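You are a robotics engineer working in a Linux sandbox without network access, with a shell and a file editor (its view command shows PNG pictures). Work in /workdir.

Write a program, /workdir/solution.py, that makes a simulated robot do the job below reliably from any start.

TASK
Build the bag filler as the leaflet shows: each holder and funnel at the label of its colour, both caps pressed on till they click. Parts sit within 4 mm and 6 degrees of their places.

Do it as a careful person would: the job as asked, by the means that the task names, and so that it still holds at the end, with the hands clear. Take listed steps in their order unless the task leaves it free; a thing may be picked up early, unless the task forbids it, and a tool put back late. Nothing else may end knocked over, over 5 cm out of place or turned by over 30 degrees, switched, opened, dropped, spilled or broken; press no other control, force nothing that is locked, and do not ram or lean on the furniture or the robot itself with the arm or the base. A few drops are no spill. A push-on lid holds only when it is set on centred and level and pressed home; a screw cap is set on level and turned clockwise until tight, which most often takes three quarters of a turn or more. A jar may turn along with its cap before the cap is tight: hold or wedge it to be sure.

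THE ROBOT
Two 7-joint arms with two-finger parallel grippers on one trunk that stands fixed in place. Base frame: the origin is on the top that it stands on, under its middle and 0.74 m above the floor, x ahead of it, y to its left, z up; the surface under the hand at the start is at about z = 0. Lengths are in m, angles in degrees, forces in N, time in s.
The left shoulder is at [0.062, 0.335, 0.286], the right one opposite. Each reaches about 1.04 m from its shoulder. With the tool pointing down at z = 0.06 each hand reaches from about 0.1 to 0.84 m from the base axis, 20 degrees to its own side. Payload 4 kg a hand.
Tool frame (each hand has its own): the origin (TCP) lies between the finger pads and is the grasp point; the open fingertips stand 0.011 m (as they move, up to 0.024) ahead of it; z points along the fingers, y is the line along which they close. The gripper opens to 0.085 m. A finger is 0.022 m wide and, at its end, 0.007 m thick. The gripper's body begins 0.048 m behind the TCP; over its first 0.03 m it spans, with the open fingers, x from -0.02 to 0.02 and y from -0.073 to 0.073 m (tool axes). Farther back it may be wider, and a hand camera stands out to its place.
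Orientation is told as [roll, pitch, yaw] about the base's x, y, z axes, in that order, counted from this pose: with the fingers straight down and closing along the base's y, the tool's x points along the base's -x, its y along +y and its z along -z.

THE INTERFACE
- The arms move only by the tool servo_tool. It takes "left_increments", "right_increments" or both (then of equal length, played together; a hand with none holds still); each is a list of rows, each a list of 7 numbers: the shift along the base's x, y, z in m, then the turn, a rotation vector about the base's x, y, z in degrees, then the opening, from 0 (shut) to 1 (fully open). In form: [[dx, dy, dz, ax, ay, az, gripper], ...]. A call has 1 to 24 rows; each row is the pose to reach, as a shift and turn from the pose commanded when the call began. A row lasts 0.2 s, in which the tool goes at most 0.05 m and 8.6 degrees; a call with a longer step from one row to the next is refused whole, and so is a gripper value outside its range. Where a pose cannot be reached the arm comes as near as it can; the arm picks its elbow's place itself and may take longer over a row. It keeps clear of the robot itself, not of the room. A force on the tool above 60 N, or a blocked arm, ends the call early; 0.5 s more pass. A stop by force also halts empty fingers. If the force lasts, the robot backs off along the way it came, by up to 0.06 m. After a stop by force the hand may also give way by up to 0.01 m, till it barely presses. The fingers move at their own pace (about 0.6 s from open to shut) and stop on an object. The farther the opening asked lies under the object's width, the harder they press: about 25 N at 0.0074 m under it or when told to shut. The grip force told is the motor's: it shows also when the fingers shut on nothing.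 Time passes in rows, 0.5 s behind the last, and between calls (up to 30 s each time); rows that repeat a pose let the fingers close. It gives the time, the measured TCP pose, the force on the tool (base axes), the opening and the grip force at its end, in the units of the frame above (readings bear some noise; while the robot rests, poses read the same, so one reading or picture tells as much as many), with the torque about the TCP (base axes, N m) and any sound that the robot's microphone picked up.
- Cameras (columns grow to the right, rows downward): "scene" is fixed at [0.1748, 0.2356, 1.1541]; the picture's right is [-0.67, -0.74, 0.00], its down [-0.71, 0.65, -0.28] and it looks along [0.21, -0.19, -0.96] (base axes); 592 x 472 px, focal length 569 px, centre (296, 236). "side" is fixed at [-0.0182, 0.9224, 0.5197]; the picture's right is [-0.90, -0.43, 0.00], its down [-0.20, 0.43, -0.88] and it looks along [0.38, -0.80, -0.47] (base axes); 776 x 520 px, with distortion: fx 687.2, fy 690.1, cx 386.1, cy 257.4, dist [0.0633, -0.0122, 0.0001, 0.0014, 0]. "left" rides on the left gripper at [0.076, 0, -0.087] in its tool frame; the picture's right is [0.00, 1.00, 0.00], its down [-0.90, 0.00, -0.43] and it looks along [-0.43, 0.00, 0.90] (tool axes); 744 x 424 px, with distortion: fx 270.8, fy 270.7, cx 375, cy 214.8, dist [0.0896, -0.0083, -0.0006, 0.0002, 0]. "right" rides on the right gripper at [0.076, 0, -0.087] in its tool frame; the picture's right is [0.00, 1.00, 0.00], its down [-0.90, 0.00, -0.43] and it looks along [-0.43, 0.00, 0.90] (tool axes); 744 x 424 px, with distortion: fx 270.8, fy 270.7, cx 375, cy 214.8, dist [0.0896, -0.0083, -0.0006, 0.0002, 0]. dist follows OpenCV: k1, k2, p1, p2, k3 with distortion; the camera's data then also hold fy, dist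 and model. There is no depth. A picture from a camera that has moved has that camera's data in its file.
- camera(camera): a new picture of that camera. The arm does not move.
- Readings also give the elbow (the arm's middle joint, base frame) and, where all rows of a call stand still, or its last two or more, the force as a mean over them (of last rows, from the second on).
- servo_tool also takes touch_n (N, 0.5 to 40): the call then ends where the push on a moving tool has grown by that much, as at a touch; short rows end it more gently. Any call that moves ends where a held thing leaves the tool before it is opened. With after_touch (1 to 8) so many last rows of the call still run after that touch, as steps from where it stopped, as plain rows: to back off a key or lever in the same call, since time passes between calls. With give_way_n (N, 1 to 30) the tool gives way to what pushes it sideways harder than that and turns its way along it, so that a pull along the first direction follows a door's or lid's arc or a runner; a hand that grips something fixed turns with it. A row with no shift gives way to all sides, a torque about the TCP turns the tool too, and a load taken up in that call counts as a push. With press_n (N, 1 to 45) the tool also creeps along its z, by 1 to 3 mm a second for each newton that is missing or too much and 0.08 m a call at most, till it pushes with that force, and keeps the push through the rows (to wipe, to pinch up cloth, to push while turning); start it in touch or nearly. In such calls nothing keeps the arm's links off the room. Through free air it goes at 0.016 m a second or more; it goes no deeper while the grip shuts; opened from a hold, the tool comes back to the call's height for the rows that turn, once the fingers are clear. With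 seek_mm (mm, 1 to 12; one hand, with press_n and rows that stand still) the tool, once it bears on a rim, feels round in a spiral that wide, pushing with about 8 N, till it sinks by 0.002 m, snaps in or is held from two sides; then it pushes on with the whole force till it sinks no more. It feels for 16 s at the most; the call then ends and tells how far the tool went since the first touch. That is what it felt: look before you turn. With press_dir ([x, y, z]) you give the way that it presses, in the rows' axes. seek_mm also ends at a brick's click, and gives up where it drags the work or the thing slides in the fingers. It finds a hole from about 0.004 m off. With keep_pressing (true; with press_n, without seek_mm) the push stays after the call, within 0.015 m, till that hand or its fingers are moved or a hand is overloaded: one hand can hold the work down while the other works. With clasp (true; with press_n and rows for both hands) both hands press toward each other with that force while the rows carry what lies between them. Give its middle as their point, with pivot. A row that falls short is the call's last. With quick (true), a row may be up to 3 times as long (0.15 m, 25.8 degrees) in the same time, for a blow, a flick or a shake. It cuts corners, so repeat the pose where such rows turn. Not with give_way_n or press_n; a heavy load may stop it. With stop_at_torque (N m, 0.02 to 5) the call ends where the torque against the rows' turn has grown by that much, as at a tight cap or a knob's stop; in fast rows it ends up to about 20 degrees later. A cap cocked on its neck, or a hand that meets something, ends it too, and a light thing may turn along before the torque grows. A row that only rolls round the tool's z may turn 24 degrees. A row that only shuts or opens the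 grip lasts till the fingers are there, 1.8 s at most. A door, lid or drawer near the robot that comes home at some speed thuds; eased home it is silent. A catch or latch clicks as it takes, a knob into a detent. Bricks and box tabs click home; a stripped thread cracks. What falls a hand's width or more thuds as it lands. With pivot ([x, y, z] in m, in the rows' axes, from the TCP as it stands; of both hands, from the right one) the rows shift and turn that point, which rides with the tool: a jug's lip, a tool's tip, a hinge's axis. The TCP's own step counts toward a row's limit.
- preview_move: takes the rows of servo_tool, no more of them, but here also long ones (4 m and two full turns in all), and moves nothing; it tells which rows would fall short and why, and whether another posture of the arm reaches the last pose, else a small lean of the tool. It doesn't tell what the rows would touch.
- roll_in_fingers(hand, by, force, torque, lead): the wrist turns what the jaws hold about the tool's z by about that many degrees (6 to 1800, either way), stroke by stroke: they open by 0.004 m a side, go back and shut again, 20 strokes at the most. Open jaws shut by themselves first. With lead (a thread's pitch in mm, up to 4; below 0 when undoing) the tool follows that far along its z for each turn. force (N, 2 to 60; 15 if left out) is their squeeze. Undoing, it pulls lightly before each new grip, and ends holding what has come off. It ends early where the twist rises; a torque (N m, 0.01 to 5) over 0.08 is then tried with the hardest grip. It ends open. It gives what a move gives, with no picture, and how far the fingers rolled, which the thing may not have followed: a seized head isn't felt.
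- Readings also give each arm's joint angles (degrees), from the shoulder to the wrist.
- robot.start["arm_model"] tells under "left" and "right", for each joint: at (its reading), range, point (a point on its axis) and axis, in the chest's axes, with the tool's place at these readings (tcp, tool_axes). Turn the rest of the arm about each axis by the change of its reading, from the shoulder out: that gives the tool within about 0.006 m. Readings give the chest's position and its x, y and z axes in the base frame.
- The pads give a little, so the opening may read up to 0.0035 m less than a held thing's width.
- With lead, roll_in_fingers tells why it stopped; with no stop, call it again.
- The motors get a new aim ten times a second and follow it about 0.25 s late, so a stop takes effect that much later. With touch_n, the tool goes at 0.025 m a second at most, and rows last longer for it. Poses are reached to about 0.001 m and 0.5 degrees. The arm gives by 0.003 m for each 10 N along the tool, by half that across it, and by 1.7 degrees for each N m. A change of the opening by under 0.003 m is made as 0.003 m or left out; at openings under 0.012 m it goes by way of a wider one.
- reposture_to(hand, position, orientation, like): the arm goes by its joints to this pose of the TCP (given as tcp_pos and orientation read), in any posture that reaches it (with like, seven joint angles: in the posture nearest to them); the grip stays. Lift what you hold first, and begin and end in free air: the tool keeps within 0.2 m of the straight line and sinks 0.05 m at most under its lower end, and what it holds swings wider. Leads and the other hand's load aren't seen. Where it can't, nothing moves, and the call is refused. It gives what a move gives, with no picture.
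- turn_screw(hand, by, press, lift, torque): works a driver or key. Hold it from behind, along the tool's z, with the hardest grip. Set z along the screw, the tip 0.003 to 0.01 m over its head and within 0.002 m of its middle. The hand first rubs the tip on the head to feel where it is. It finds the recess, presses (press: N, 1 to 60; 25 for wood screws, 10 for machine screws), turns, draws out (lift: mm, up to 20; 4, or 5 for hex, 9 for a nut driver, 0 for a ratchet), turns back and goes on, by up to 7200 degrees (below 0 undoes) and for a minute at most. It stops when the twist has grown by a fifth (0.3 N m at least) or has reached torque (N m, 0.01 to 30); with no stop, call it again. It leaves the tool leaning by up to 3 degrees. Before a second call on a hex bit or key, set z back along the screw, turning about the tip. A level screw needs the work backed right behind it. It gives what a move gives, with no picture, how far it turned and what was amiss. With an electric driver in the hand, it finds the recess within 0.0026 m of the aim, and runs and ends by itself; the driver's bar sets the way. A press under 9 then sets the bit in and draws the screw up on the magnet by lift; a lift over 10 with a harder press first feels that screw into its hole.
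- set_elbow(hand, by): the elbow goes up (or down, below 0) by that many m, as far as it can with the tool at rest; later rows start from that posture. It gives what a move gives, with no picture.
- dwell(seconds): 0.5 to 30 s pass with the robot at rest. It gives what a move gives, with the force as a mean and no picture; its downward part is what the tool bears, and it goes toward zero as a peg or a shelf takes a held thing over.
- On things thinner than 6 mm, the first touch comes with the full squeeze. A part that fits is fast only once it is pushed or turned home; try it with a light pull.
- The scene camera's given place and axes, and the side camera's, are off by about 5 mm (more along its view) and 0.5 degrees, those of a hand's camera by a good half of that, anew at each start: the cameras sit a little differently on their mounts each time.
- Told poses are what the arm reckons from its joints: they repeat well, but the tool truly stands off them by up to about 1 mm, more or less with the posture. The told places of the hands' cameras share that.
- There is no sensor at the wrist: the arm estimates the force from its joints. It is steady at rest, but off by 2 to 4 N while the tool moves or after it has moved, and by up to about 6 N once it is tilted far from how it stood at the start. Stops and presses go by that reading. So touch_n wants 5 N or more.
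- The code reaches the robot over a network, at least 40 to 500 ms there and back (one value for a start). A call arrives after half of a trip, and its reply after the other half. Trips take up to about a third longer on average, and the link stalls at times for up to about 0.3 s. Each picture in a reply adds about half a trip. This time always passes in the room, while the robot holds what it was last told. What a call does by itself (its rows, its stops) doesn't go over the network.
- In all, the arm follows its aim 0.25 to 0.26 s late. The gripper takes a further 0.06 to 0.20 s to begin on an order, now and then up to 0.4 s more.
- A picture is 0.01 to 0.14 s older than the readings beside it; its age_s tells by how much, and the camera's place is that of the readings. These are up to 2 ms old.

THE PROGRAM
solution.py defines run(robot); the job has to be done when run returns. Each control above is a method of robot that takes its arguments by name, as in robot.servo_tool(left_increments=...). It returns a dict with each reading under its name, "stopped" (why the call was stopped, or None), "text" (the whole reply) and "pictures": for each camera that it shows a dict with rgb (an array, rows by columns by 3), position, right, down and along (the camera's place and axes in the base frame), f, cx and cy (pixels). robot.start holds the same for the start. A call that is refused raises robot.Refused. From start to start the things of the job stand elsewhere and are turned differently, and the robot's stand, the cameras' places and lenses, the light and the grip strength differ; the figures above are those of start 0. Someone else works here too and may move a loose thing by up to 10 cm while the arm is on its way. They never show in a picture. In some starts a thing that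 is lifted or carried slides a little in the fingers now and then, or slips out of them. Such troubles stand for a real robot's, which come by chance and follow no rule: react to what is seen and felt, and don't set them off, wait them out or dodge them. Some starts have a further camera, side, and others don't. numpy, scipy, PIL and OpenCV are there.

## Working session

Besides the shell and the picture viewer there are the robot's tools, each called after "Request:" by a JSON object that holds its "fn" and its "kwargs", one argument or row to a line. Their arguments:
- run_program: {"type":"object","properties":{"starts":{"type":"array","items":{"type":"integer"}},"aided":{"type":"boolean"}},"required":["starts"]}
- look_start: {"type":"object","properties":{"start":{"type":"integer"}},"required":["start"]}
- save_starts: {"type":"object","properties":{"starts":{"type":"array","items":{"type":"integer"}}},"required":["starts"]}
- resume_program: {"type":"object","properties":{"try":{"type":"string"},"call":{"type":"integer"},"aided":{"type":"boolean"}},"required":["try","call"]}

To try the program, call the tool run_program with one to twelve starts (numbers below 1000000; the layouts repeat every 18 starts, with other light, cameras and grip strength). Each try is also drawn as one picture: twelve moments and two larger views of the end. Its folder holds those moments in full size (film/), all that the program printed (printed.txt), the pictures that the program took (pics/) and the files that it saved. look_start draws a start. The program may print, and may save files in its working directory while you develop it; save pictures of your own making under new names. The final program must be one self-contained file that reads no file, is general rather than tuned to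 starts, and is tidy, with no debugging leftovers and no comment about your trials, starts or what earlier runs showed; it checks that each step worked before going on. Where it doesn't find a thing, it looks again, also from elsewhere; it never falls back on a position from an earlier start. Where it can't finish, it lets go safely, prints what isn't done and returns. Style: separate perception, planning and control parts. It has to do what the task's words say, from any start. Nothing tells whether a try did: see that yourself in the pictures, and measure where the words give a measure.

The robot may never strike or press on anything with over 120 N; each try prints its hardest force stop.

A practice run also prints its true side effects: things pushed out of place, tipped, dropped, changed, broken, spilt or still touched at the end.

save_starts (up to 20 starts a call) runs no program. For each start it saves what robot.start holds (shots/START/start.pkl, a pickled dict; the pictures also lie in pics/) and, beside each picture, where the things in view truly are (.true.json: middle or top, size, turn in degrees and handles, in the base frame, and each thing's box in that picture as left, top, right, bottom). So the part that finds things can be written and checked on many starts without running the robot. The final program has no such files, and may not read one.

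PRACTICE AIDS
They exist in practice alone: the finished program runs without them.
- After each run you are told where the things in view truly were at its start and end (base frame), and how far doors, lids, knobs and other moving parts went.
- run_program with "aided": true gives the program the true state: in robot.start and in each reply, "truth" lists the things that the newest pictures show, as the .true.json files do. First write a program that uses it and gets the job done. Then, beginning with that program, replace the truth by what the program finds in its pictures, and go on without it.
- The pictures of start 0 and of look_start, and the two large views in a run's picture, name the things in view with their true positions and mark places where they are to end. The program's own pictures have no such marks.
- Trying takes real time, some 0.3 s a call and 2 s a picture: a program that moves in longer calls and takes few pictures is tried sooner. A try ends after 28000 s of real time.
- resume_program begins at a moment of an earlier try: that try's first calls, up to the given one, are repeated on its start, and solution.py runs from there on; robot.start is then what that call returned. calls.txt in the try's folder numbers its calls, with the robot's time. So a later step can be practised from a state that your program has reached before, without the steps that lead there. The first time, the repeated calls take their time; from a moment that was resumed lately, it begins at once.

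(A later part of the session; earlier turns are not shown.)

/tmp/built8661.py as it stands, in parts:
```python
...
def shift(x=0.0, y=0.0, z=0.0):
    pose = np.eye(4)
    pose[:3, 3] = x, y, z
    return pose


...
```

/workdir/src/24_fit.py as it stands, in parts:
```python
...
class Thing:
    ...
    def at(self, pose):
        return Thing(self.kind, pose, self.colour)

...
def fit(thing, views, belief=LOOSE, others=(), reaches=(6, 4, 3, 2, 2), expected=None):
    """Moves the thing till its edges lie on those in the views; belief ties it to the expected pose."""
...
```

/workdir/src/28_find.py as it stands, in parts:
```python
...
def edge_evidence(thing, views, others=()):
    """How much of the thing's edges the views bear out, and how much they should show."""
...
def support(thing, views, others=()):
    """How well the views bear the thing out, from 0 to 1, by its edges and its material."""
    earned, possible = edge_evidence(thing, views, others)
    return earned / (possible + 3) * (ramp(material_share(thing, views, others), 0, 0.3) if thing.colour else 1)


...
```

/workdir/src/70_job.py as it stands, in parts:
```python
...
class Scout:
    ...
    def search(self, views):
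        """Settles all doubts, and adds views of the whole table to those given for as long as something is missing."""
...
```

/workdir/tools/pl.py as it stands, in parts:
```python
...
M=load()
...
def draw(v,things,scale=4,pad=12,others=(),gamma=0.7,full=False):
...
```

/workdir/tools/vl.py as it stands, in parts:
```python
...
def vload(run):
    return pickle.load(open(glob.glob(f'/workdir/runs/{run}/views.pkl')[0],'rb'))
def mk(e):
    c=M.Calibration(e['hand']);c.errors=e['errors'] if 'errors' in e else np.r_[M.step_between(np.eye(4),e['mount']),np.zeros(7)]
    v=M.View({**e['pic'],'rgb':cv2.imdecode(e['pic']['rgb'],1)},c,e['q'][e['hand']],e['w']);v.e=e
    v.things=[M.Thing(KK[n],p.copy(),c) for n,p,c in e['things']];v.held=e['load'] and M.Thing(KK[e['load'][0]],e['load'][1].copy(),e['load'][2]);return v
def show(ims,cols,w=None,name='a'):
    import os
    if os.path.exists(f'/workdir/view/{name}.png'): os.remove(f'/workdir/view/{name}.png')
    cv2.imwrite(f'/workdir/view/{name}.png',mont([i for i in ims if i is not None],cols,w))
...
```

Request:
{"fn": "run_program", "kwargs": {
  "starts": [31,21,22,23,24,25],
  "aided": true
}}

```text
start 31: the program ran to its end; ended at 1592 s after 670 calls; force stops 0; side effects: none; picture: runs/021_start31/film.png
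truly, at the start (base frame, m): filler base middle [0.285, 0.113, 0.013], turned 178.0 degrees; upright middle [0.361, 0.539, 0.078], turned -91.0 degrees; upright middle [0.359, 0.464, 0.078], turned -91.0 degrees; funnel deck middle [0.287, 0.36, 0.021], turned -1.0 degrees; red bag holder middle [0.157, -0.382, 0.032], turned 144.0 degrees; red funnel middle [0.484, -0.224, 0.023], turned 149.0 degrees; stopper middle [0.28, -0.176, 0.047], turned -33.0 degrees; yellow bag holder middle [0.156, -0.13, 0.034], turned 148.0 degrees; yellow funnel middle [0.35, -0.332, 0.05], turned 155.0 degrees; stopper middle [0.256, -0.267, 0.047], turned 94.0 degrees; green bag holder middle [0.134, -0.254, 0.034], turned 18.0 degrees; green funnel middle [0.376, -0.145, 0.05], turned -89.0 degrees; stopper middle [0.226, -0.345, 0.047], turned -25.0 degrees; locking cap middle [0.132, 0.56, 0.018], turned 113.0 degrees; locking cap middle [0.188, 0.419, 0.018], turned 179.0 degrees; filler leaflet middle [0.57, 0.1, 0.133], turned -90.0 degrees
truly, at the end (base frame, m): filler base middle [0.285, 0.111, 0.013], turned 177.0 degrees; upright middle [0.147, 0.118, 0.076], turned 177.0 degrees; upright middle [0.423, 0.103, 0.076], turned 177.0 degrees; funnel deck middle [0.285, 0.111, 0.129], turned -3.0 degrees; red bag holder middle [0.365, 0.106, 0.044], turned -4.0 degrees; red funnel middle [0.365, 0.106, 0.132], turned -177.0 degrees; stopper middle [0.286, 0.11, 0.16], turned -5.0 degrees; yellow bag holder middle [0.285, 0.111, 0.044], turned 177.0 degrees; yellow funnel middle [0.286, 0.11, 0.132], turned -150.0 degrees; stopper middle [0.206, 0.116, 0.16], turned 150.0 degrees; green bag holder middle [0.205, 0.115, 0.044], turned -3.0 degrees; green funnel middle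 [0.206, 0.116, 0.132], turned -49.0 degrees; stopper middle [0.365, 0.106, 0.16], turned 45.0 degrees; locking cap middle [0.423, 0.103, 0.144], turned 11.0 degrees; locking cap middle [0.147, 0.118, 0.144], turned 76.0 degrees; filler frame board middle [0.289, 0.445, 0.011], turned -91.0 degrees
Setback: something near the holder seems to have been moved.
The bag filler is built.
calls 670 views 142 cpu 335 real 1304 MB 335

start 21: the program ran to its end; ended at 1443 s after 595 calls; force stops 0; side effects: none; picture: runs/021_start21/film.png
truly, at the start (base frame, m): filler base middle [0.288, 0.03, 0.013], turned -172.0 degrees; upright middle [0.377, 0.477, 0.078], turned -85.0 degrees; upright middle [0.384, 0.403, 0.078], turned -85.0 degrees; funnel deck middle [0.324, 0.292, 0.021], turned 5.0 degrees; red bag holder middle [0.191, -0.335, 0.034], turned 23.0 degrees; red funnel middle [0.486, -0.236, 0.05], turned -126.0 degrees; stopper middle [0.272, -0.152, 0.047], turned -3.0 degrees; yellow bag holder middle [0.212, -0.167, 0.034], turned -86.0 degrees; yellow funnel middle [0.48, -0.34, 0.05], turned -12.0 degrees; stopper middle [0.405, -0.319, 0.047], turned -114.0 degrees; green bag holder middle [0.231, -0.24, 0.034], turned 76.0 degrees; green funnel middle [0.368, -0.153, 0.05], turned 108.0 degrees; stopper middle [0.218, -0.464, 0.013], turned 37.0 degrees; locking cap middle [0.208, 0.491, 0.018], turned -160.0 degrees; locking cap middle [0.19, 0.406, 0.018], turned -13.0 degrees; filler leaflet middle [0.612, 0.086, 0.133], turned -89.0 degrees
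truly, at the end (base frame, m): filler base middle [0.288, 0.03, 0.013], turned -172.0 degrees; upright middle [0.151, 0.01, 0.076], turned -171.0 degrees; upright middle [0.424, 0.05, 0.076], turned -172.0 degrees; funnel deck middle [0.288, 0.03, 0.129], turned 8.0 degrees; red bag holder middle [0.367, 0.042, 0.044], turned 8.0 degrees; red funnel middle [0.367, 0.042, 0.132], turned -88.0 degrees; stopper middle [0.209, 0.019, 0.16], turned 23.0 degrees; yellow bag holder middle [0.287, 0.03, 0.044], turned -172.0 degrees; yellow funnel middle [0.288, 0.03, 0.132], turned 39.0 degrees; stopper middle [0.367, 0.043, 0.16], turned -62.0 degrees; green bag holder middle [0.209, 0.018, 0.044], turned -172.0 degrees; green funnel middle [0.208, 0.019, 0.132], turned 150.0 degrees; stopper middle [0.288, 0.03, 0.16], turned 107.0 degrees; locking cap middle [0.424, 0.05, 0.144], turned 116.0 degrees; locking cap middle [0.151, 0.01, 0.145], turned 131.0 degrees; funnel board middle [0.327, -0.248, 0.012], turned -86.0 degrees
Setback: the holder isn't between the fingers.
Setback: the holder has slipped out of the right hand.
Setback: the funnel has slipped out of the right hand.
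The bag filler is built.
calls 595 views 131 cpu 271 real 1184 MB 311

start 22: the program ran to its end; ended at 1235 s after 519 calls; force stops 0; side effects: none; picture: runs/021_start22/film.png
truly, at the start (base frame, m): filler base middle [0.297, 0.222, 0.013], turned 34.0 degrees; upright middle [0.406, 0.672, 0.078], turned -91.0 degrees; upright middle [0.405, 0.597, 0.078], turned -91.0 degrees; funnel deck middle [0.334, 0.494, 0.021], turned -1.0 degrees; red bag holder middle [0.25, -0.277, 0.032], turned 17.0 degrees; red funnel middle [0.445, -0.13, 0.05], turned -90.0 degrees; stopper middle [0.377, -0.198, 0.047], turned 37.0 degrees; yellow bag holder middle [0.215, -0.058, 0.034], turned 163.0 degrees; yellow funnel middle [0.455, -0.26, 0.05], turned 4.0 degrees; stopper middle [0.114, -0.136, 0.013], turned 97.0 degrees; green bag holder middle [0.288, -0.148, 0.034], turned 54.0 degrees; green funnel middle [0.417, -0.045, 0.05], turned -113.0 degrees; stopper middle [0.526, -0.096, 0.039], turned -8.0 degrees; locking cap middle [0.317, 0.621, 0.018], turned -173.0 degrees; locking cap middle [0.329, 0.563, 0.018], turned -136.0 degrees; filler leaflet middle [0.62, 0.2, 0.133], turned -90.0 degrees
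truly, at the end (base frame, m): filler base middle [0.297, 0.222, 0.013], turned 34.0 degrees; upright middle [0.183, 0.144, 0.076], turned -146.0 degrees; upright middle [0.412, 0.3, 0.076], turned -146.0 degrees; funnel deck middle [0.298, 0.222, 0.129], turned 34.0 degrees; red bag holder middle [0.232, 0.178, 0.044], turned 34.0 degrees; red funnel middle [0.232, 0.177, 0.132], turned -85.0 degrees; stopper middle [0.232, 0.177, 0.16], turned 59.0 degrees; yellow bag holder middle [0.297, 0.222, 0.044], turned -146.0 degrees; yellow funnel middle [0.298, 0.222, 0.132], turned 54.0 degrees; stopper middle [0.363, 0.266, 0.16], turned 95.0 degrees; green bag holder middle [0.363, 0.268, 0.044], turned -146.0 degrees; green funnel middle [0.364, 0.266, 0.132], turned -75.0 degrees; stopper middle [0.299, 0.222, 0.16], turned 8.0 degrees; locking cap middle [0.183, 0.144, 0.144], turned 76.0 degrees; locking cap middle [0.412, 0.3, 0.145], turned 168.0 degrees; filler frame board middle [0.335, 0.579, 0.011], turned -91.0 degrees
The bag filler is built.
calls 519 views 128 cpu 271 real 1082 MB 428

start 23: the program ran to its end; ended at 1355 s after 614 calls; force stops 0; side effects: none; picture: runs/021_start23/film.png
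truly, at the start (base frame, m): filler base middle [0.351, 0.056, 0.013], turned -90.0 degrees; upright middle [0.446, 0.523, 0.078], turned -88.0 degrees; upright middle [0.448, 0.448, 0.078], turned -88.0 degrees; funnel deck middle [0.381, 0.341, 0.021], turned 2.0 degrees; red bag holder middle [0.295, -0.458, 0.018], turned 178.0 degrees; red funnel middle [0.445, -0.28, 0.05], turned -90.0 degrees; stopper middle [0.365, -0.275, 0.047], turned -74.0 degrees; yellow bag holder middle [0.306, -0.16, 0.034], turned -40.0 degrees; yellow funnel middle [0.454, -0.455, 0.023], turned 13.0 degrees; stopper middle [0.31, -0.26, 0.047], turned 2.0 degrees; green bag holder middle [0.226, -0.286, 0.034], turned -135.0 degrees; green funnel middle [0.47, -0.17, 0.05], turned 162.0 degrees; stopper middle [0.299, -0.362, 0.047], turned 149.0 degrees; locking cap middle [0.374, 0.472, 0.018], turned 98.0 degrees; locking cap middle [0.33, 0.44, 0.018], turned -88.0 degrees; filler leaflet middle [0.62, 0.05, 0.133], turned -90.0 degrees
truly, at the end (base frame, m): filler base middle [0.351, 0.056, 0.013], turned -90.0 degrees; upright middle [0.353, -0.082, 0.076], turned -89.0 degrees; upright middle [0.351, 0.195, 0.076], turned -90.0 degrees; funnel deck middle [0.351, 0.056, 0.129], turned -90.0 degrees; red bag holder middle [0.351, 0.136, 0.044], turned -90.0 degrees; red funnel middle [0.351, 0.137, 0.132], turned -43.0 degrees; stopper middle [0.351, 0.056, 0.16], turned -56.0 degrees; yellow bag holder middle [0.35, 0.055, 0.044], turned -90.0 degrees; yellow funnel middle [0.352, 0.056, 0.132], turned 136.0 degrees; stopper middle [0.352, -0.024, 0.16], turned 39.0 degrees; green bag holder middle [0.352, -0.024, 0.044], turned -89.0 degrees; green funnel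 middle [0.352, -0.023, 0.132], turned -171.0 degrees; stopper middle [0.351, 0.137, 0.16], turned -114.0 degrees; locking cap middle [0.353, -0.082, 0.145], turned 8.0 degrees; locking cap middle [0.351, 0.194, 0.145], turned -137.0 degrees; funnel board middle [0.35, -0.28, 0.012], turned -90.0 degrees
Setback: the holder doesn't sit right in its place.
Setback: the cap has moved too far in the fingers.
The bag filler is built.
calls 614 views 131 cpu 270 real 1163 MB 330

start 24: the program ran to its end; ended at 1150 s after 484 calls; force stops 0; side effects: none; picture: runs/021_start24/film.png
truly, at the start (base frame, m): filler base middle [0.29, 0.108, 0.013], turned -89.0 degrees; upright middle [0.393, 0.573, 0.078], turned -85.0 degrees; upright middle [0.4, 0.498, 0.078], turned -85.0 degrees; funnel deck middle [0.34, 0.387, 0.021], turned 5.0 degrees; red bag holder middle [0.174, -0.363, 0.031], turned 14.0 degrees; red funnel middle [0.468, -0.242, 0.05], turned -172.0 degrees; stopper middle [0.301, -0.159, 0.047], turned 156.0 degrees; yellow bag holder middle [0.233, -0.128, 0.034], turned -147.0 degrees; yellow funnel middle [0.31, -0.356, 0.05], turned -80.0 degrees; stopper middle [0.322, -0.288, 0.047], turned -75.0 degrees; green bag holder middle [0.177, -0.258, 0.032], turned -129.0 degrees; green funnel middle [0.451, -0.099, 0.05], turned 0.0 degrees; stopper middle [0.384, -0.153, 0.047], turned 179.0 degrees; locking cap middle [0.32, 0.546, 0.018], turned 41.0 degrees; locking cap middle [0.373, 0.457, 0.018], turned -95.0 degrees; funnel board middle [0.35, -0.23, 0.012], turned -90.0 degrees
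truly, at the end (base frame, m): filler base middle [0.289, 0.108, 0.013], turned -90.0 degrees; upright middle [0.291, -0.03, 0.076], turned -90.0 degrees; upright middle [0.288, 0.246, 0.076], turned -90.0 degrees; funnel deck middle [0.29, 0.108, 0.129], turned -90.0 degrees; red bag holder middle [0.289, 0.186, 0.048], turned -90.0 degrees; red funnel middle [0.29, 0.189, 0.132], turned -129.0 degrees; stopper middle [0.291, 0.028, 0.16], turned 159.0 degrees; yellow bag holder middle [0.29, 0.108, 0.044], turned -89.0 degrees; yellow funnel middle [0.29, 0.109, 0.132], turned -20.0 degrees; stopper middle [0.29, 0.189, 0.16], turned -27.0 degrees; green bag holder middle [0.289, 0.028, 0.044], turned 91.0 degrees; green funnel middle [0.291, 0.028, 0.132], turned 29.0 degrees; stopper middle [0.29, 0.108, 0.16], turned -147.0 degrees; locking cap middle [0.291, -0.03, 0.145], turned -57.0 degrees; locking cap middle [0.288, 0.246, 0.145], turned -135.0 degrees; filler frame board middle [0.332, 0.472, 0.011], turned -85.0 degrees
The bag filler is built.
calls 484 views 106 cpu 221 real 1007 MB 325

start 25: the program ran to its end; ended at 1655 s after 668 calls; force stops 0; side effects: none; picture: runs/021_start25/film.png
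truly, at the start (base frame, m): filler base middle [0.27, 0.104, 0.013], turned -93.0 degrees; upright middle [0.365, 0.52, 0.078], turned -91.0 degrees; upright middle [0.364, 0.445, 0.078], turned -91.0 degrees; funnel deck middle [0.292, 0.341, 0.021], turned -1.0 degrees; red bag holder middle [0.223, -0.351, 0.034], turned 137.0 degrees; red funnel middle [0.446, -0.178, 0.05], turned 75.0 degrees; stopper middle [0.326, -0.215, 0.047], turned 12.0 degrees; yellow bag holder middle [0.198, -0.126, 0.034], turned -23.0 degrees; yellow funnel middle [0.381, -0.406, 0.023], turned -130.0 degrees; stopper middle [0.285, -0.098, 0.047], turned 0.0 degrees; green bag holder middle [0.212, -0.234, 0.034], turned -63.0 degrees; green funnel middle [0.415, -0.097, 0.05], turned 3.0 degrees; stopper middle [0.123, -0.195, 0.039], turned 167.0 degrees; locking cap middle [0.261, 0.576, 0.011], turned -175.0 degrees; locking cap middle [0.136, 0.503, 0.018], turned -36.0 degrees; funnel board middle [0.3, -0.23, 0.012], turned -90.0 degrees
truly, at the end (base frame, m): filler base middle [0.27, 0.104, 0.013], turned -93.0 degrees; upright middle [0.263, -0.033, 0.076], turned -93.0 degrees; upright middle [0.278, 0.242, 0.076], turned -93.0 degrees; funnel deck middle [0.271, 0.104, 0.129], turned -93.0 degrees; red bag holder middle [0.275, 0.184, 0.044], turned -93.0 degrees; red funnel middle [0.276, 0.184, 0.132], turned 102.0 degrees; stopper middle [0.27, 0.104, 0.16], turned 25.0 degrees; yellow bag holder middle [0.27, 0.104, 0.044], turned -93.0 degrees; yellow funnel middle [0.27, 0.104, 0.132], turned -14.0 degrees; stopper middle [0.267, 0.025, 0.16], turned -7.0 degrees; green bag holder middle [0.265, 0.025, 0.044], turned 87.0 degrees; green funnel middle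 [0.267, 0.025, 0.132], turned 29.0 degrees; stopper middle [0.275, 0.184, 0.16], turned -136.0 degrees; locking cap middle [0.263, -0.033, 0.144], turned -126.0 degrees; locking cap middle [0.278, 0.242, 0.144], turned -119.0 degrees; filler frame board middle [0.293, 0.426, 0.011], turned -91.0 degrees
Setback: the cap doesn't sit right in its place.
Setback: something near the cap seems to have been moved.
Setback: the funnel can't be reached with the fingers.
Setback: the funnel can't be reached with the fingers.
The bag filler is built.
calls 668 views 135 cpu 307 real 1259 MB 336
```

```bash
cd /workdir; export OMP_NUM_THREADS=1; grep "PLAN\|NOTICE" runs/021_start24/log.txt | cut -c1-130; n=$(grep -n "PLAN.*red holder" runs/021_start24/log.txt | head -1 | cut -d: -f1); sed -n "$n,+50p" runs/021_start24/log.txt | cut -c1-190
```

```text
PLAN call 110 yellow holder [ 0.234 -0.128  0.034] -> yellow holder right grip 0 tilts 0/0 cpu 1 MB 325 real 465
PLAN call 131 green holder [ 0.178 -0.258  0.031] -> green holder left grip 0 tilts 12/15 cpu 0 MB 325 real 498
PLAN call 162 red holder [ 0.174 -0.362  0.031] -> red holder right grip 0 tilts 32/45 cpu 1 MB 325 real 540
PLAN call 190 brown upright [0.401 0.498 0.078] -> first upright left grip 0 tilts 0/0 cpu 0 MB 325 real 582
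PLAN call 212 brown upright [0.393 0.573 0.078] -> second upright left grip 0 tilts 0/0 cpu 0 MB 325 real 606
PLAN call 235  deck [0.341 0.387 0.021] -> deck left grip 0 tilts 0/0 cpu 0 MB 325 real 635
PLAN call 258 black cap [0.373 0.457 0.018] -> first cap left grip 0 tilts 0/0 cpu 1 MB 325 real 669
PLAN call 284 black cap [0.321 0.546 0.018] -> second cap left grip 0 tilts 0/0 cpu 1 MB 325 real 701
PLAN call 316 green funnel [ 0.452 -0.099  0.05 ] -> green funnel right grip 0 tilts 0/0 cpu 1 MB 325 real 737
PLAN call 349 yellow funnel [ 0.31  -0.356  0.05 ] -> yellow funnel right grip 0 tilts 0/0 cpu 1 MB 325 real 781
PLAN call 372 red funnel [ 0.468 -0.242  0.05 ] -> red funnel right grip 0 tilts 0/0 cpu 1 MB 325 real 828
PLAN call 393 white stopper [ 0.302 -0.159  0.047] -> stopper of the green funnel left grip 0 tilts 0/0 cpu 1 MB 325 real 867
PLAN call 420 white stopper [ 0.385 -0.153  0.047] -> stopper of the yellow funnel right grip 0 tilts 0/0 cpu 1 MB 325 real 906
PLAN call 448 white stopper [ 0.322 -0.288  0.047] -> stopper of the red funnel right grip 0 tilts 0/0 cpu 2 MB 325 real 948
PLAN call 162 red holder [ 0.174 -0.362  0.031] -> red holder right grip 0 tilts 32/45 cpu 1 MB 325 real 540
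   163 servo l 7  t435 [303.8, 112.4, 159.0] F [0.9, -0.1, 1.0] w 55.9  
   164 repos l 0  t438 [305.1, 111.9, 159.5] F [0.5, 1.6, 2.7] w 55.9  
   165 servo l 24  t443 [199.3, 491.2, 264.1] F [0.5, 1.0, 1.0] w 55.9  
   166 servo l 4  t445 [163.0, 505.6, 270.9] F [0.8, -0.6, 0.9] w 55.9  
   167 servo r 21  t450 [228.8, -334.2, 143.7] F [1.0, -0.9, 0.9] w 55.9  
   168 repos r 0  t452 [230.4, -335.9, 143.4] F [0.1, -1.4, 0.7] w 55.9  
   169 servo r 9  t455 [223.3, -349.9, 114.0] F [1.1, -1.0, 0.1] w 55.9  
   170 servo r 2  t457 [223.3, -349.8, 114.0] F [1.1, -1.0, 0.2] w 55.9  
   171 LOOK r view 41 take
      followed holder 0.73 moved [-0.2, -0.5, 0.0] 0.3 err[-0.4, 0.3, -0.0] tilt 13.4/13 dyaw -0.2
   172 servo r 2  t459 [223.3, -349.8, 114.0] F [0.9, -1.1, 0.1] w 55.9  
   173 servo r 16 {'touch_n': 6.0} t463 [187.1, -358.8, 54.1] F [2.0, -2.3, 1.2] w 55.9  
   174 LOOK r view 42 _grasp
      followed holder 0.58 moved [-0.1, 0.1, 0.1] 0.2 err[-0.5, 0.4, 0.0] tilt 13.4/13 dyaw -0.0
   175 servo r 2  t465 [187.3, -358.7, 54.2] F [1.9, -2.3, 1.4] w 36.0  
   176 servo r 5 {'touch_n': 12.0} t467 [186.9, -358.8, 66.4] F [1.8, -2.1, -0.5] w 36.0  
   177 servo r 3  t469 [187.5, -358.9, 94.3] F [2.2, -2.4, -0.7] w 36.0  
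      lowered mean z 152 -> 137 110 150
   178 servo r 24  t477 [293.0, -102.8, 135.9] F [2.4, -2.7, 0.2] w 36.0  
   179 servo r 15  t481 [309.1, 24.9, 152.8] F [0.8, -1.2, 1.2] w 36.0  
   180 repos r 0  t483 [310.6, 24.6, 151.9] F [-0.4, -1.3, 0.5] w 36.0  
   181 servo r 20  t488 [289.2, 167.7, 103.4] F [2.8, -1.6, 0.0] w 36.0  
   182 LOOK r view 43 _lined_up
      inhand holder 0.54 moved [0.2, 0.2, 0.0] 0.1 err[1.2, 0.3, -0.7] tilt 0.3/1 dyaw 0.5
      followed base 0.78 moved [0.5, 0.4, -0.0] 0.3 err[1.9, -0.5, 1.2] tilt 0.1/0 dyaw 0.5
   183 servo r 3  t491 [290.3, 168.1, 77.5] F [1.3, -1.4, 1.3] w 36.0  
   184 LOOK r view 44 _lined_up
      inhand holder 0.53 moved [-0.3, 0.0, -9.5] 0.0 err[0.7, -0.5, -9.2] tilt 0.3/1 dyaw 0.5
      followed base 0.72 moved [0.2, -0.0, 0.1] 0.1 err[2.1, -0.5, 1.2] tilt 0.1/0 dyaw 0.5
   185 servo r 2  t494 [291.6, 167.8, 86.4] F [2.1, -1.8, 0.6] w 36.0  
   186 servo r 13 {'touch_n': 6.0} t497 [290.8, 168.5, 70.2] F [0.9, -1.4, 0.4] w 36.0 TOUCH 
   187 servo r 2  t498 [290.8, 168.6, 70.2] F [1.5, -1.1, -0.5] w 55.9  
   188 servo r 6 {'touch_n': 12.0} t500 [290.9, 153.4, 83.8] F [1.8, -1.1, -0.1] w 55.9  
   189 servo r 4  t502 [291.3, 118.6, 119.4] F [1.9, -1.7, 1.4] w 55.9  
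   190 LOOK r view 45 confirm
      followed holder 0.53 moved [-0.2, 0.2, 0.2] 0.4 err[1.2, 1.7, -3.6] tilt 0.3/9 dyaw 0.3
PLAN call 190 brown upright [0.401 0.498 0.078] -> first upright left grip 0 tilts 0/0 cpu 0 MB 325 real 582
   191 servo r 12  t506 [304.6, -125.4, 241.5] F [1.3, -1.2, 1.9] w 55.9  
   192 repos r 0  t509 [305.5, -125.8, 241.5] F [1.1, -1.2, 2.0] w 55.9  
   193 servo r 12  t512 [257.4, -382.4, 270.6] F [1.8, -0.8, 1.7] w 55.9  
   194 servo l 11  t515 [401.0, 498.0, 200.0] F [0.7, 1.6, 0.2] w 55.9  
   195 servo l 2  t517 [400.8, 498.1, 200.0] F [-0.1, 0.2, -0.6] w 31.9  
   196 LOOK l view 46 take
      followed upright 0.81 moved [0.1, 0.3, 0.0] 0.2 err[0.7, 0.4, 0.0] tilt 0.1/0 dyaw 0.4
   197 servo l 2  t518 [400.8, 498.0, 200.0] F [-1.1, 0.1, 0.3] w 31.9  
   198 servo l 16 {'touch_n': 6.0} t523 [400.7, 498.0, 129.8] F [1.3, 1.6, 0.9] w 31.9  
   199 LOOK l view 47 _grasp
      followed upright 0.81 moved [0.1, -0.1, -0.0] 0.1 err[0.8, 0.3, -0.0] tilt 0.2/0 dyaw 0.3
   200 servo l 2  t525 [400.5, 498.0, 129.7] F [0.9, 1.7, 0.8] w 12.0  
   201 servo l 5 {'touch_n': 12.0} t527 [400.4, 497.8, 142.2] F [-0.4, 1.1, 0.3] w 12.0  
```

```bash
cd /workdir; export OMP_NUM_THREADS=1; cat > tools/t_b.py <<'EOF'
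from vl import *
E=vload('021_start24');a,b,c=mk(E[43]),mk(E[44]),mk(E[45])
h=b.held;slid=h.at(M.shift(0,0,-0.0095)@h.pose)
print(M.support(M.fit(h.at(h.pose),[b],M.STANDING),[b]),M.support(h,[b]),M.support(slid,[b]),M.edge_evidence(h,[b]),M.edge_evidence(slid,[b]))
t=[t for t in c.things if t.colour=='red' and t.kind is M.HOLDER][0]
show([draw(b,[h],420),draw(b,[slid],420),draw(c,[t],420)],3)
EOF
python3 tools/t_b.py
```

```text
0.500999247636202 0.4757543208794795 0.4301606223698045 (np.float64(74.92854509984763), np.float64(154.4941977643728)) (np.float64(61.405441291375354), np.float64(139.75002893822705))
```

View /workdir/view/a.png

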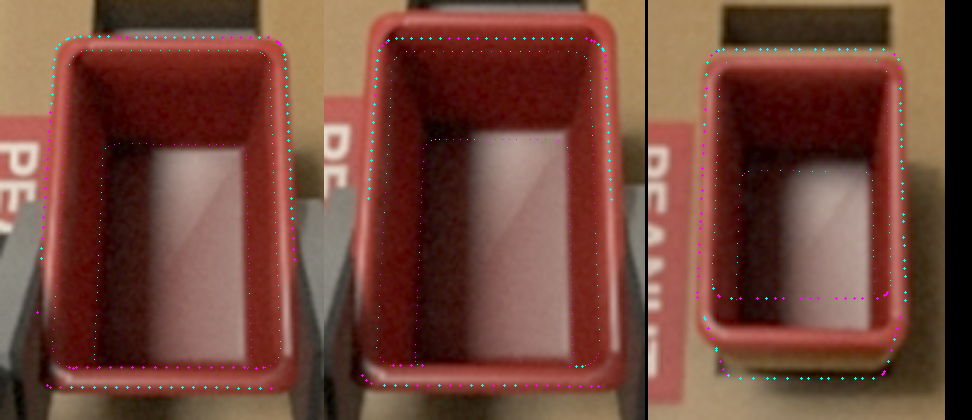

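```bash
cd /workdir; python3 - <<'EOF'
import re,glob,numpy as np,collections
n=collections.Counter();sup=collections.defaultdict(list)
for f in sorted(glob.glob('runs/0[12][0189]_start*/log.txt')):
    if int(f[5:8])<18: continue
    last=''
    for l in open(f):
        if 'LOOK' in l: last=l.split()[4]
        m=re.search(r'inhand (\w+) ([\d.]+) moved \[(.*?)\] ([\d.]+) err\[(.*?)\] tilt (\S+)',l)
        if m:
            mv=np.array(eval(m[3]));e=np.array(eval(m[5]));n[m[1]]+=1;sup[m[1]].append(float(m[2]))
            if np.linalg.norm(mv)>2.5 or abs(e[2])>2.5 or float(m[4])>2: print(f[5:-8],last,m[1],m[2],'mv',mv,m[4],'err',e,m[6])
print(n,{k:np.quantile(v,[0,.1,.5]).round(2) for k,v in sup.items()})
EOF
```

```text
018_start12 30 holder 0.63 mv [ 0.  0. -7.] 0.1 err [ 0.8 -0.9  0.4] 0.3/1
018_start12 31 holder 0.72 mv [ 0.2  0.1 -6.7] 0.1 err [ 0.1 -1.3 -0.5] 0.4/1
018_start4 48 holder 0.61 mv [-0.2 -0.2 -5.1] 0.1 err [-1.2  0.1 -4.8] 0.1/0
018_start4 49 holder 0.59 mv [ 0.1  0.  -4. ] 0.0 err [-0.8  0.3 -3.6] 0.1/0
018_start4 63 deck 0.8 mv [-0.2  0.2 -6.5] 0.1 err [0.7 0.6 0.1] 0.2/0
018_start4 64 deck 0.76 mv [-0.1  0.1 -6.5] 0.1 err [0.4 0.4 0.5] 0.2/0
018_start4 65 deck 0.8 mv [-0.3  0.4 -6.5] 0.0 err [0.6 0.8 0.2] 0.2/0
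018_start4 69 cap 0.83 mv [-2.3  0.7 -1.7] 3.9 err [-1.9  0.5 -1.8] 3.9/0
018_start4 113 stopper 0.75 mv [-3.1  2.6 -2.6] 5.6 err [-0.7  1.1  0.6] 5.8/5
018_start4 114 stopper 0.45 mv [-2.2  1.9  0.1] 0.0 err [0.7 0.5 3.4] 5.5/1
018_start4 115 stopper 0.35 mv [-11.5  10.1   1.7] 0.0 err [-5.7  4.3  1.9] 0.4/15
018_start7 60 cap 0.81 mv [-2.   0.9 -1.4] 2.3 err [-2.7  1.  -1.8] 2.3/1
018_start7 79 funnel 0.51 mv [ -0.1  -0.2 -15.4] 0.0 err [0.8 0.8 0.6] 0.2/2
018_start7 80 funnel 0.56 mv [ -0.1  -0.2 -15. ] 0.0 err [ 1.3  0.5 -0. ] 0.2/2
019_start15 82 upright 0.57 mv [  0.    0.  -19.6] 0.1 err [-1.6 -0.2  6.7] 0.2/0
019_start17 77 upright 0.66 mv [-0.1  0.4 -5.2] 0.0 err [-2.7 -0.8 -0.3] 0.3/2
019_start17 78 upright 0.63 mv [-0.1  0.1 -5.2] 0.0 err [-2.8 -0.8 -0.1] 0.4/2
019_start17 79 upright 0.81 mv [ 2.1  1.3 -2.1] 2.8 err [-0.   0.2 -0.2] 2.8/3
019_start6 89 holder 0.2 mv [-0.1 -0.1 -0. ] 0.0 err [ -4.3   7.6 -27.4] 11.1/20
019_start6 199 funnel 0.47 mv [-0.   0.1  0.1] 0.0 err [-1.4  2.1 -2.6] 0.4/2
019_start6 200 funnel 0.42 mv [-0.1  0.1  0. ] 0.0 err [ 1.8  2.4 -3.1] 15.8/19
019_start8 112 deck 0.89 mv [-0.6 -0.2 -5.6] 0.8 err [ 0.1 -0.7 -0. ] 0.9/1
019_start8 113 deck 0.84 mv [-0.3  0.1 -5.5] 0.9 err [-0.1 -0.2 -0.3] 0.3/0
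019_start8 114 deck 0.86 mv [-0.3 -0.2 -5.1] 0.9 err [-0.1 -0.5  0.1] 0.1/0
019_start9 90 upright 0.76 mv [ 0.2  0.  -5.9] 0.1 err [-0.4  0.4  0.9] 0.3/0
019_start9 91 upright 0.75 mv [ 0.6  0.1 -5.6] 0.1 err [-0.2  0.4  0.4] 0.3/0
019_start9 157 upright 0.8 mv [-1.   0.4 -7.7] 0.8 err [-0.7  1.   0.6] 0.9/1
019_start9 158 upright 0.78 mv [-1.2  0.5 -7.8] 0.8 err [-0.2  0.5  0.2] 0.4/0
019_start9 207 funnel 0.85 mv [ 0.4  3.2 -0.5] 4.9 err [-0.   1.3  0.5] 4.8/5
019_start9 208 funnel 0.82 mv [ 0.4  2.7 -0.4] 4.9 err [-0.3  1.2  0.6] 0.2/0
020_start18 59 deck 0.88 mv [-0.   0.1 -2.8] 0.1 err [0.5 0.5 0.5] 0.0/0
020_start18 60 deck 0.81 mv [ 0.2 -0.4 -3.3] 0.1 err [ 1.  -0.1  0. ] 0.0/0
020_start18 76 cap 0.81 mv [-0.4  0.7  1. ] 3.4 err [-0.2  0.6 -0.1] 3.5/0
020_start19 30 holder 0.59 mv [ 0.2 -0.2 -6.5] 0.0 err [0.8 0.4 0.7] 0.1/0
020_start19 31 holder 0.66 mv [ 0.1 -0.2 -6.1] 0.0 err [ 0.8 -0.1  1. ] 0.1/0
020_start19 45 holder 0.57 mv [ 0.  -0.  -2.9] 0.1 err [-0.5  1.   0.4] 0.2/0
020_start19 46 holder 0.57 mv [-0.2  0.3 -4.7] 0.0 err [-0.4 -0.1 -2. ] 0.2/0
020_start19 73 cap 0.85 mv [-1.9  0.2 -0.4] 2.7 err [-2.2  0.6 -1.3] 2.7/0
020_start20 127 stopper 0.65 mv [-1.2  3.4  0.4] 0.0 err [-0.6  1.3 -0.5] 0.2/1
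020_start20 128 stopper 0.46 mv [-1.3  3.3  0.4] 0.0 err [-0.5  1.8  0.4] 0.2/1
020_start30 69 cap 0.74 mv [ 3.5 -0.5 -1.9] 1.2 err [ 1.2  0.5 -1.7] 86.8/87
020_start31 65 holder 0.61 mv [ 0.1 -0.3 -0.1] 0.1 err [ 1.7  0.6 -2.8] 0.1/1
020_start31 66 holder 0.5 mv [0. 0. 0.] 0.2 err [ 2.3  0.1 -2.8] 0.3/1
020_start34 62 cap 0.82 mv [-1.8  2.7 -2.9] 2.2 err [-1.3  1.4 -2.6] 2.1/0
021_start21 42 holder 0.64 mv [-0.1 -0.  -5.2] 0.1 err [ 0.8 -1.1  0.7] 0.1/3
021_start21 43 holder 0.62 mv [-0.1 -0.  -5.1] 0.0 err [ 0.3 -0.2  0.8] 0.2/3
021_start21 48 holder 0.64 mv [ 0.2  0.  -4.8] 0.0 err [ 0.1 -0.3  0.1] 0.3/3
021_start21 111 stopper 0.71 mv [ 0.3 -0.2 -3.2] 0.0 err [ 0.4 -0.7 -0.1] 0.2/0
021_start21 112 stopper 0.72 mv [ 0.3 -0.2 -3.3] 0.1 err [-0.  -0.5 -0.5] 0.2/0
021_start23 78 cap 0.81 mv [ 1.9 -3.3  6.9] 15.1 err [ 2.5 -3.2  2.8] 15.1/1
021_start23 86 cap 0.79 mv [-0.6  1.1  1.3] 3.1 err [-0.   0.3 -1.6] 3.2/0
021_start23 87 cap 0.79 mv [-0.3  1.   1.9] 2.7 err [ 0.   0.7 -1.9] 0.8/3
021_start23 109 funnel 0.79 mv [-0.4 -1.6 -5.1] 1.9 err [ 0.5 -0.8  0.1] 2.1/2
021_start23 110 funnel 0.8 mv [-0.4 -1.3 -4.9] 2.0 err [ 1.  -0.1  0.7] 0.1/0
021_start24 44 holder 0.53 mv [-0.3  0.  -9.5] 0.0 err [ 0.7 -0.5 -9.2] 0.3/1
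021_start24 74 funnel 0.59 mv [ 0.2 -0.1 -9.7] 0.1 err [ 0.9  0.4 -0.3] 0.1/2
021_start24 75 funnel 0.62 mv [ 0.2 -0.1 -9.2] 0.1 err [0.5 1.1 0.1] 0.2/2
021_start25 71 cap 0.6 mv [ -2.5 -10.  -12.4] 20.4 err [ -2.4 -10.7 -12.8] 20.5/1
021_start31 72 holder 0.59 mv [-0.2  0.  -3.7] 0.1 err [ 0.2  1.  -3.8] 0.4/1
021_start31 116 funnel 0.69 mv [ 1.4 -1.1  2.3] 1.0 err [1.1 0.  0.7] 1.1/1
Counter({'holder': 150, 'cap': 137, 'stopper': 115, 'funnel': 107, 'upright': 91, 'deck': 57}) {'holder': array([0.2 , 0.53, 0.63]), 'upright': array([0.47, 0.63, 0.73]), 'deck': array([0.62, 0.66, 0.78]), 'cap': array([0.4, 0.6, 0.7]), 'funnel': array([0.42, 0.61, 0.72]), 'stopper': array([0.03, 0.53, 0.7 ])}
```

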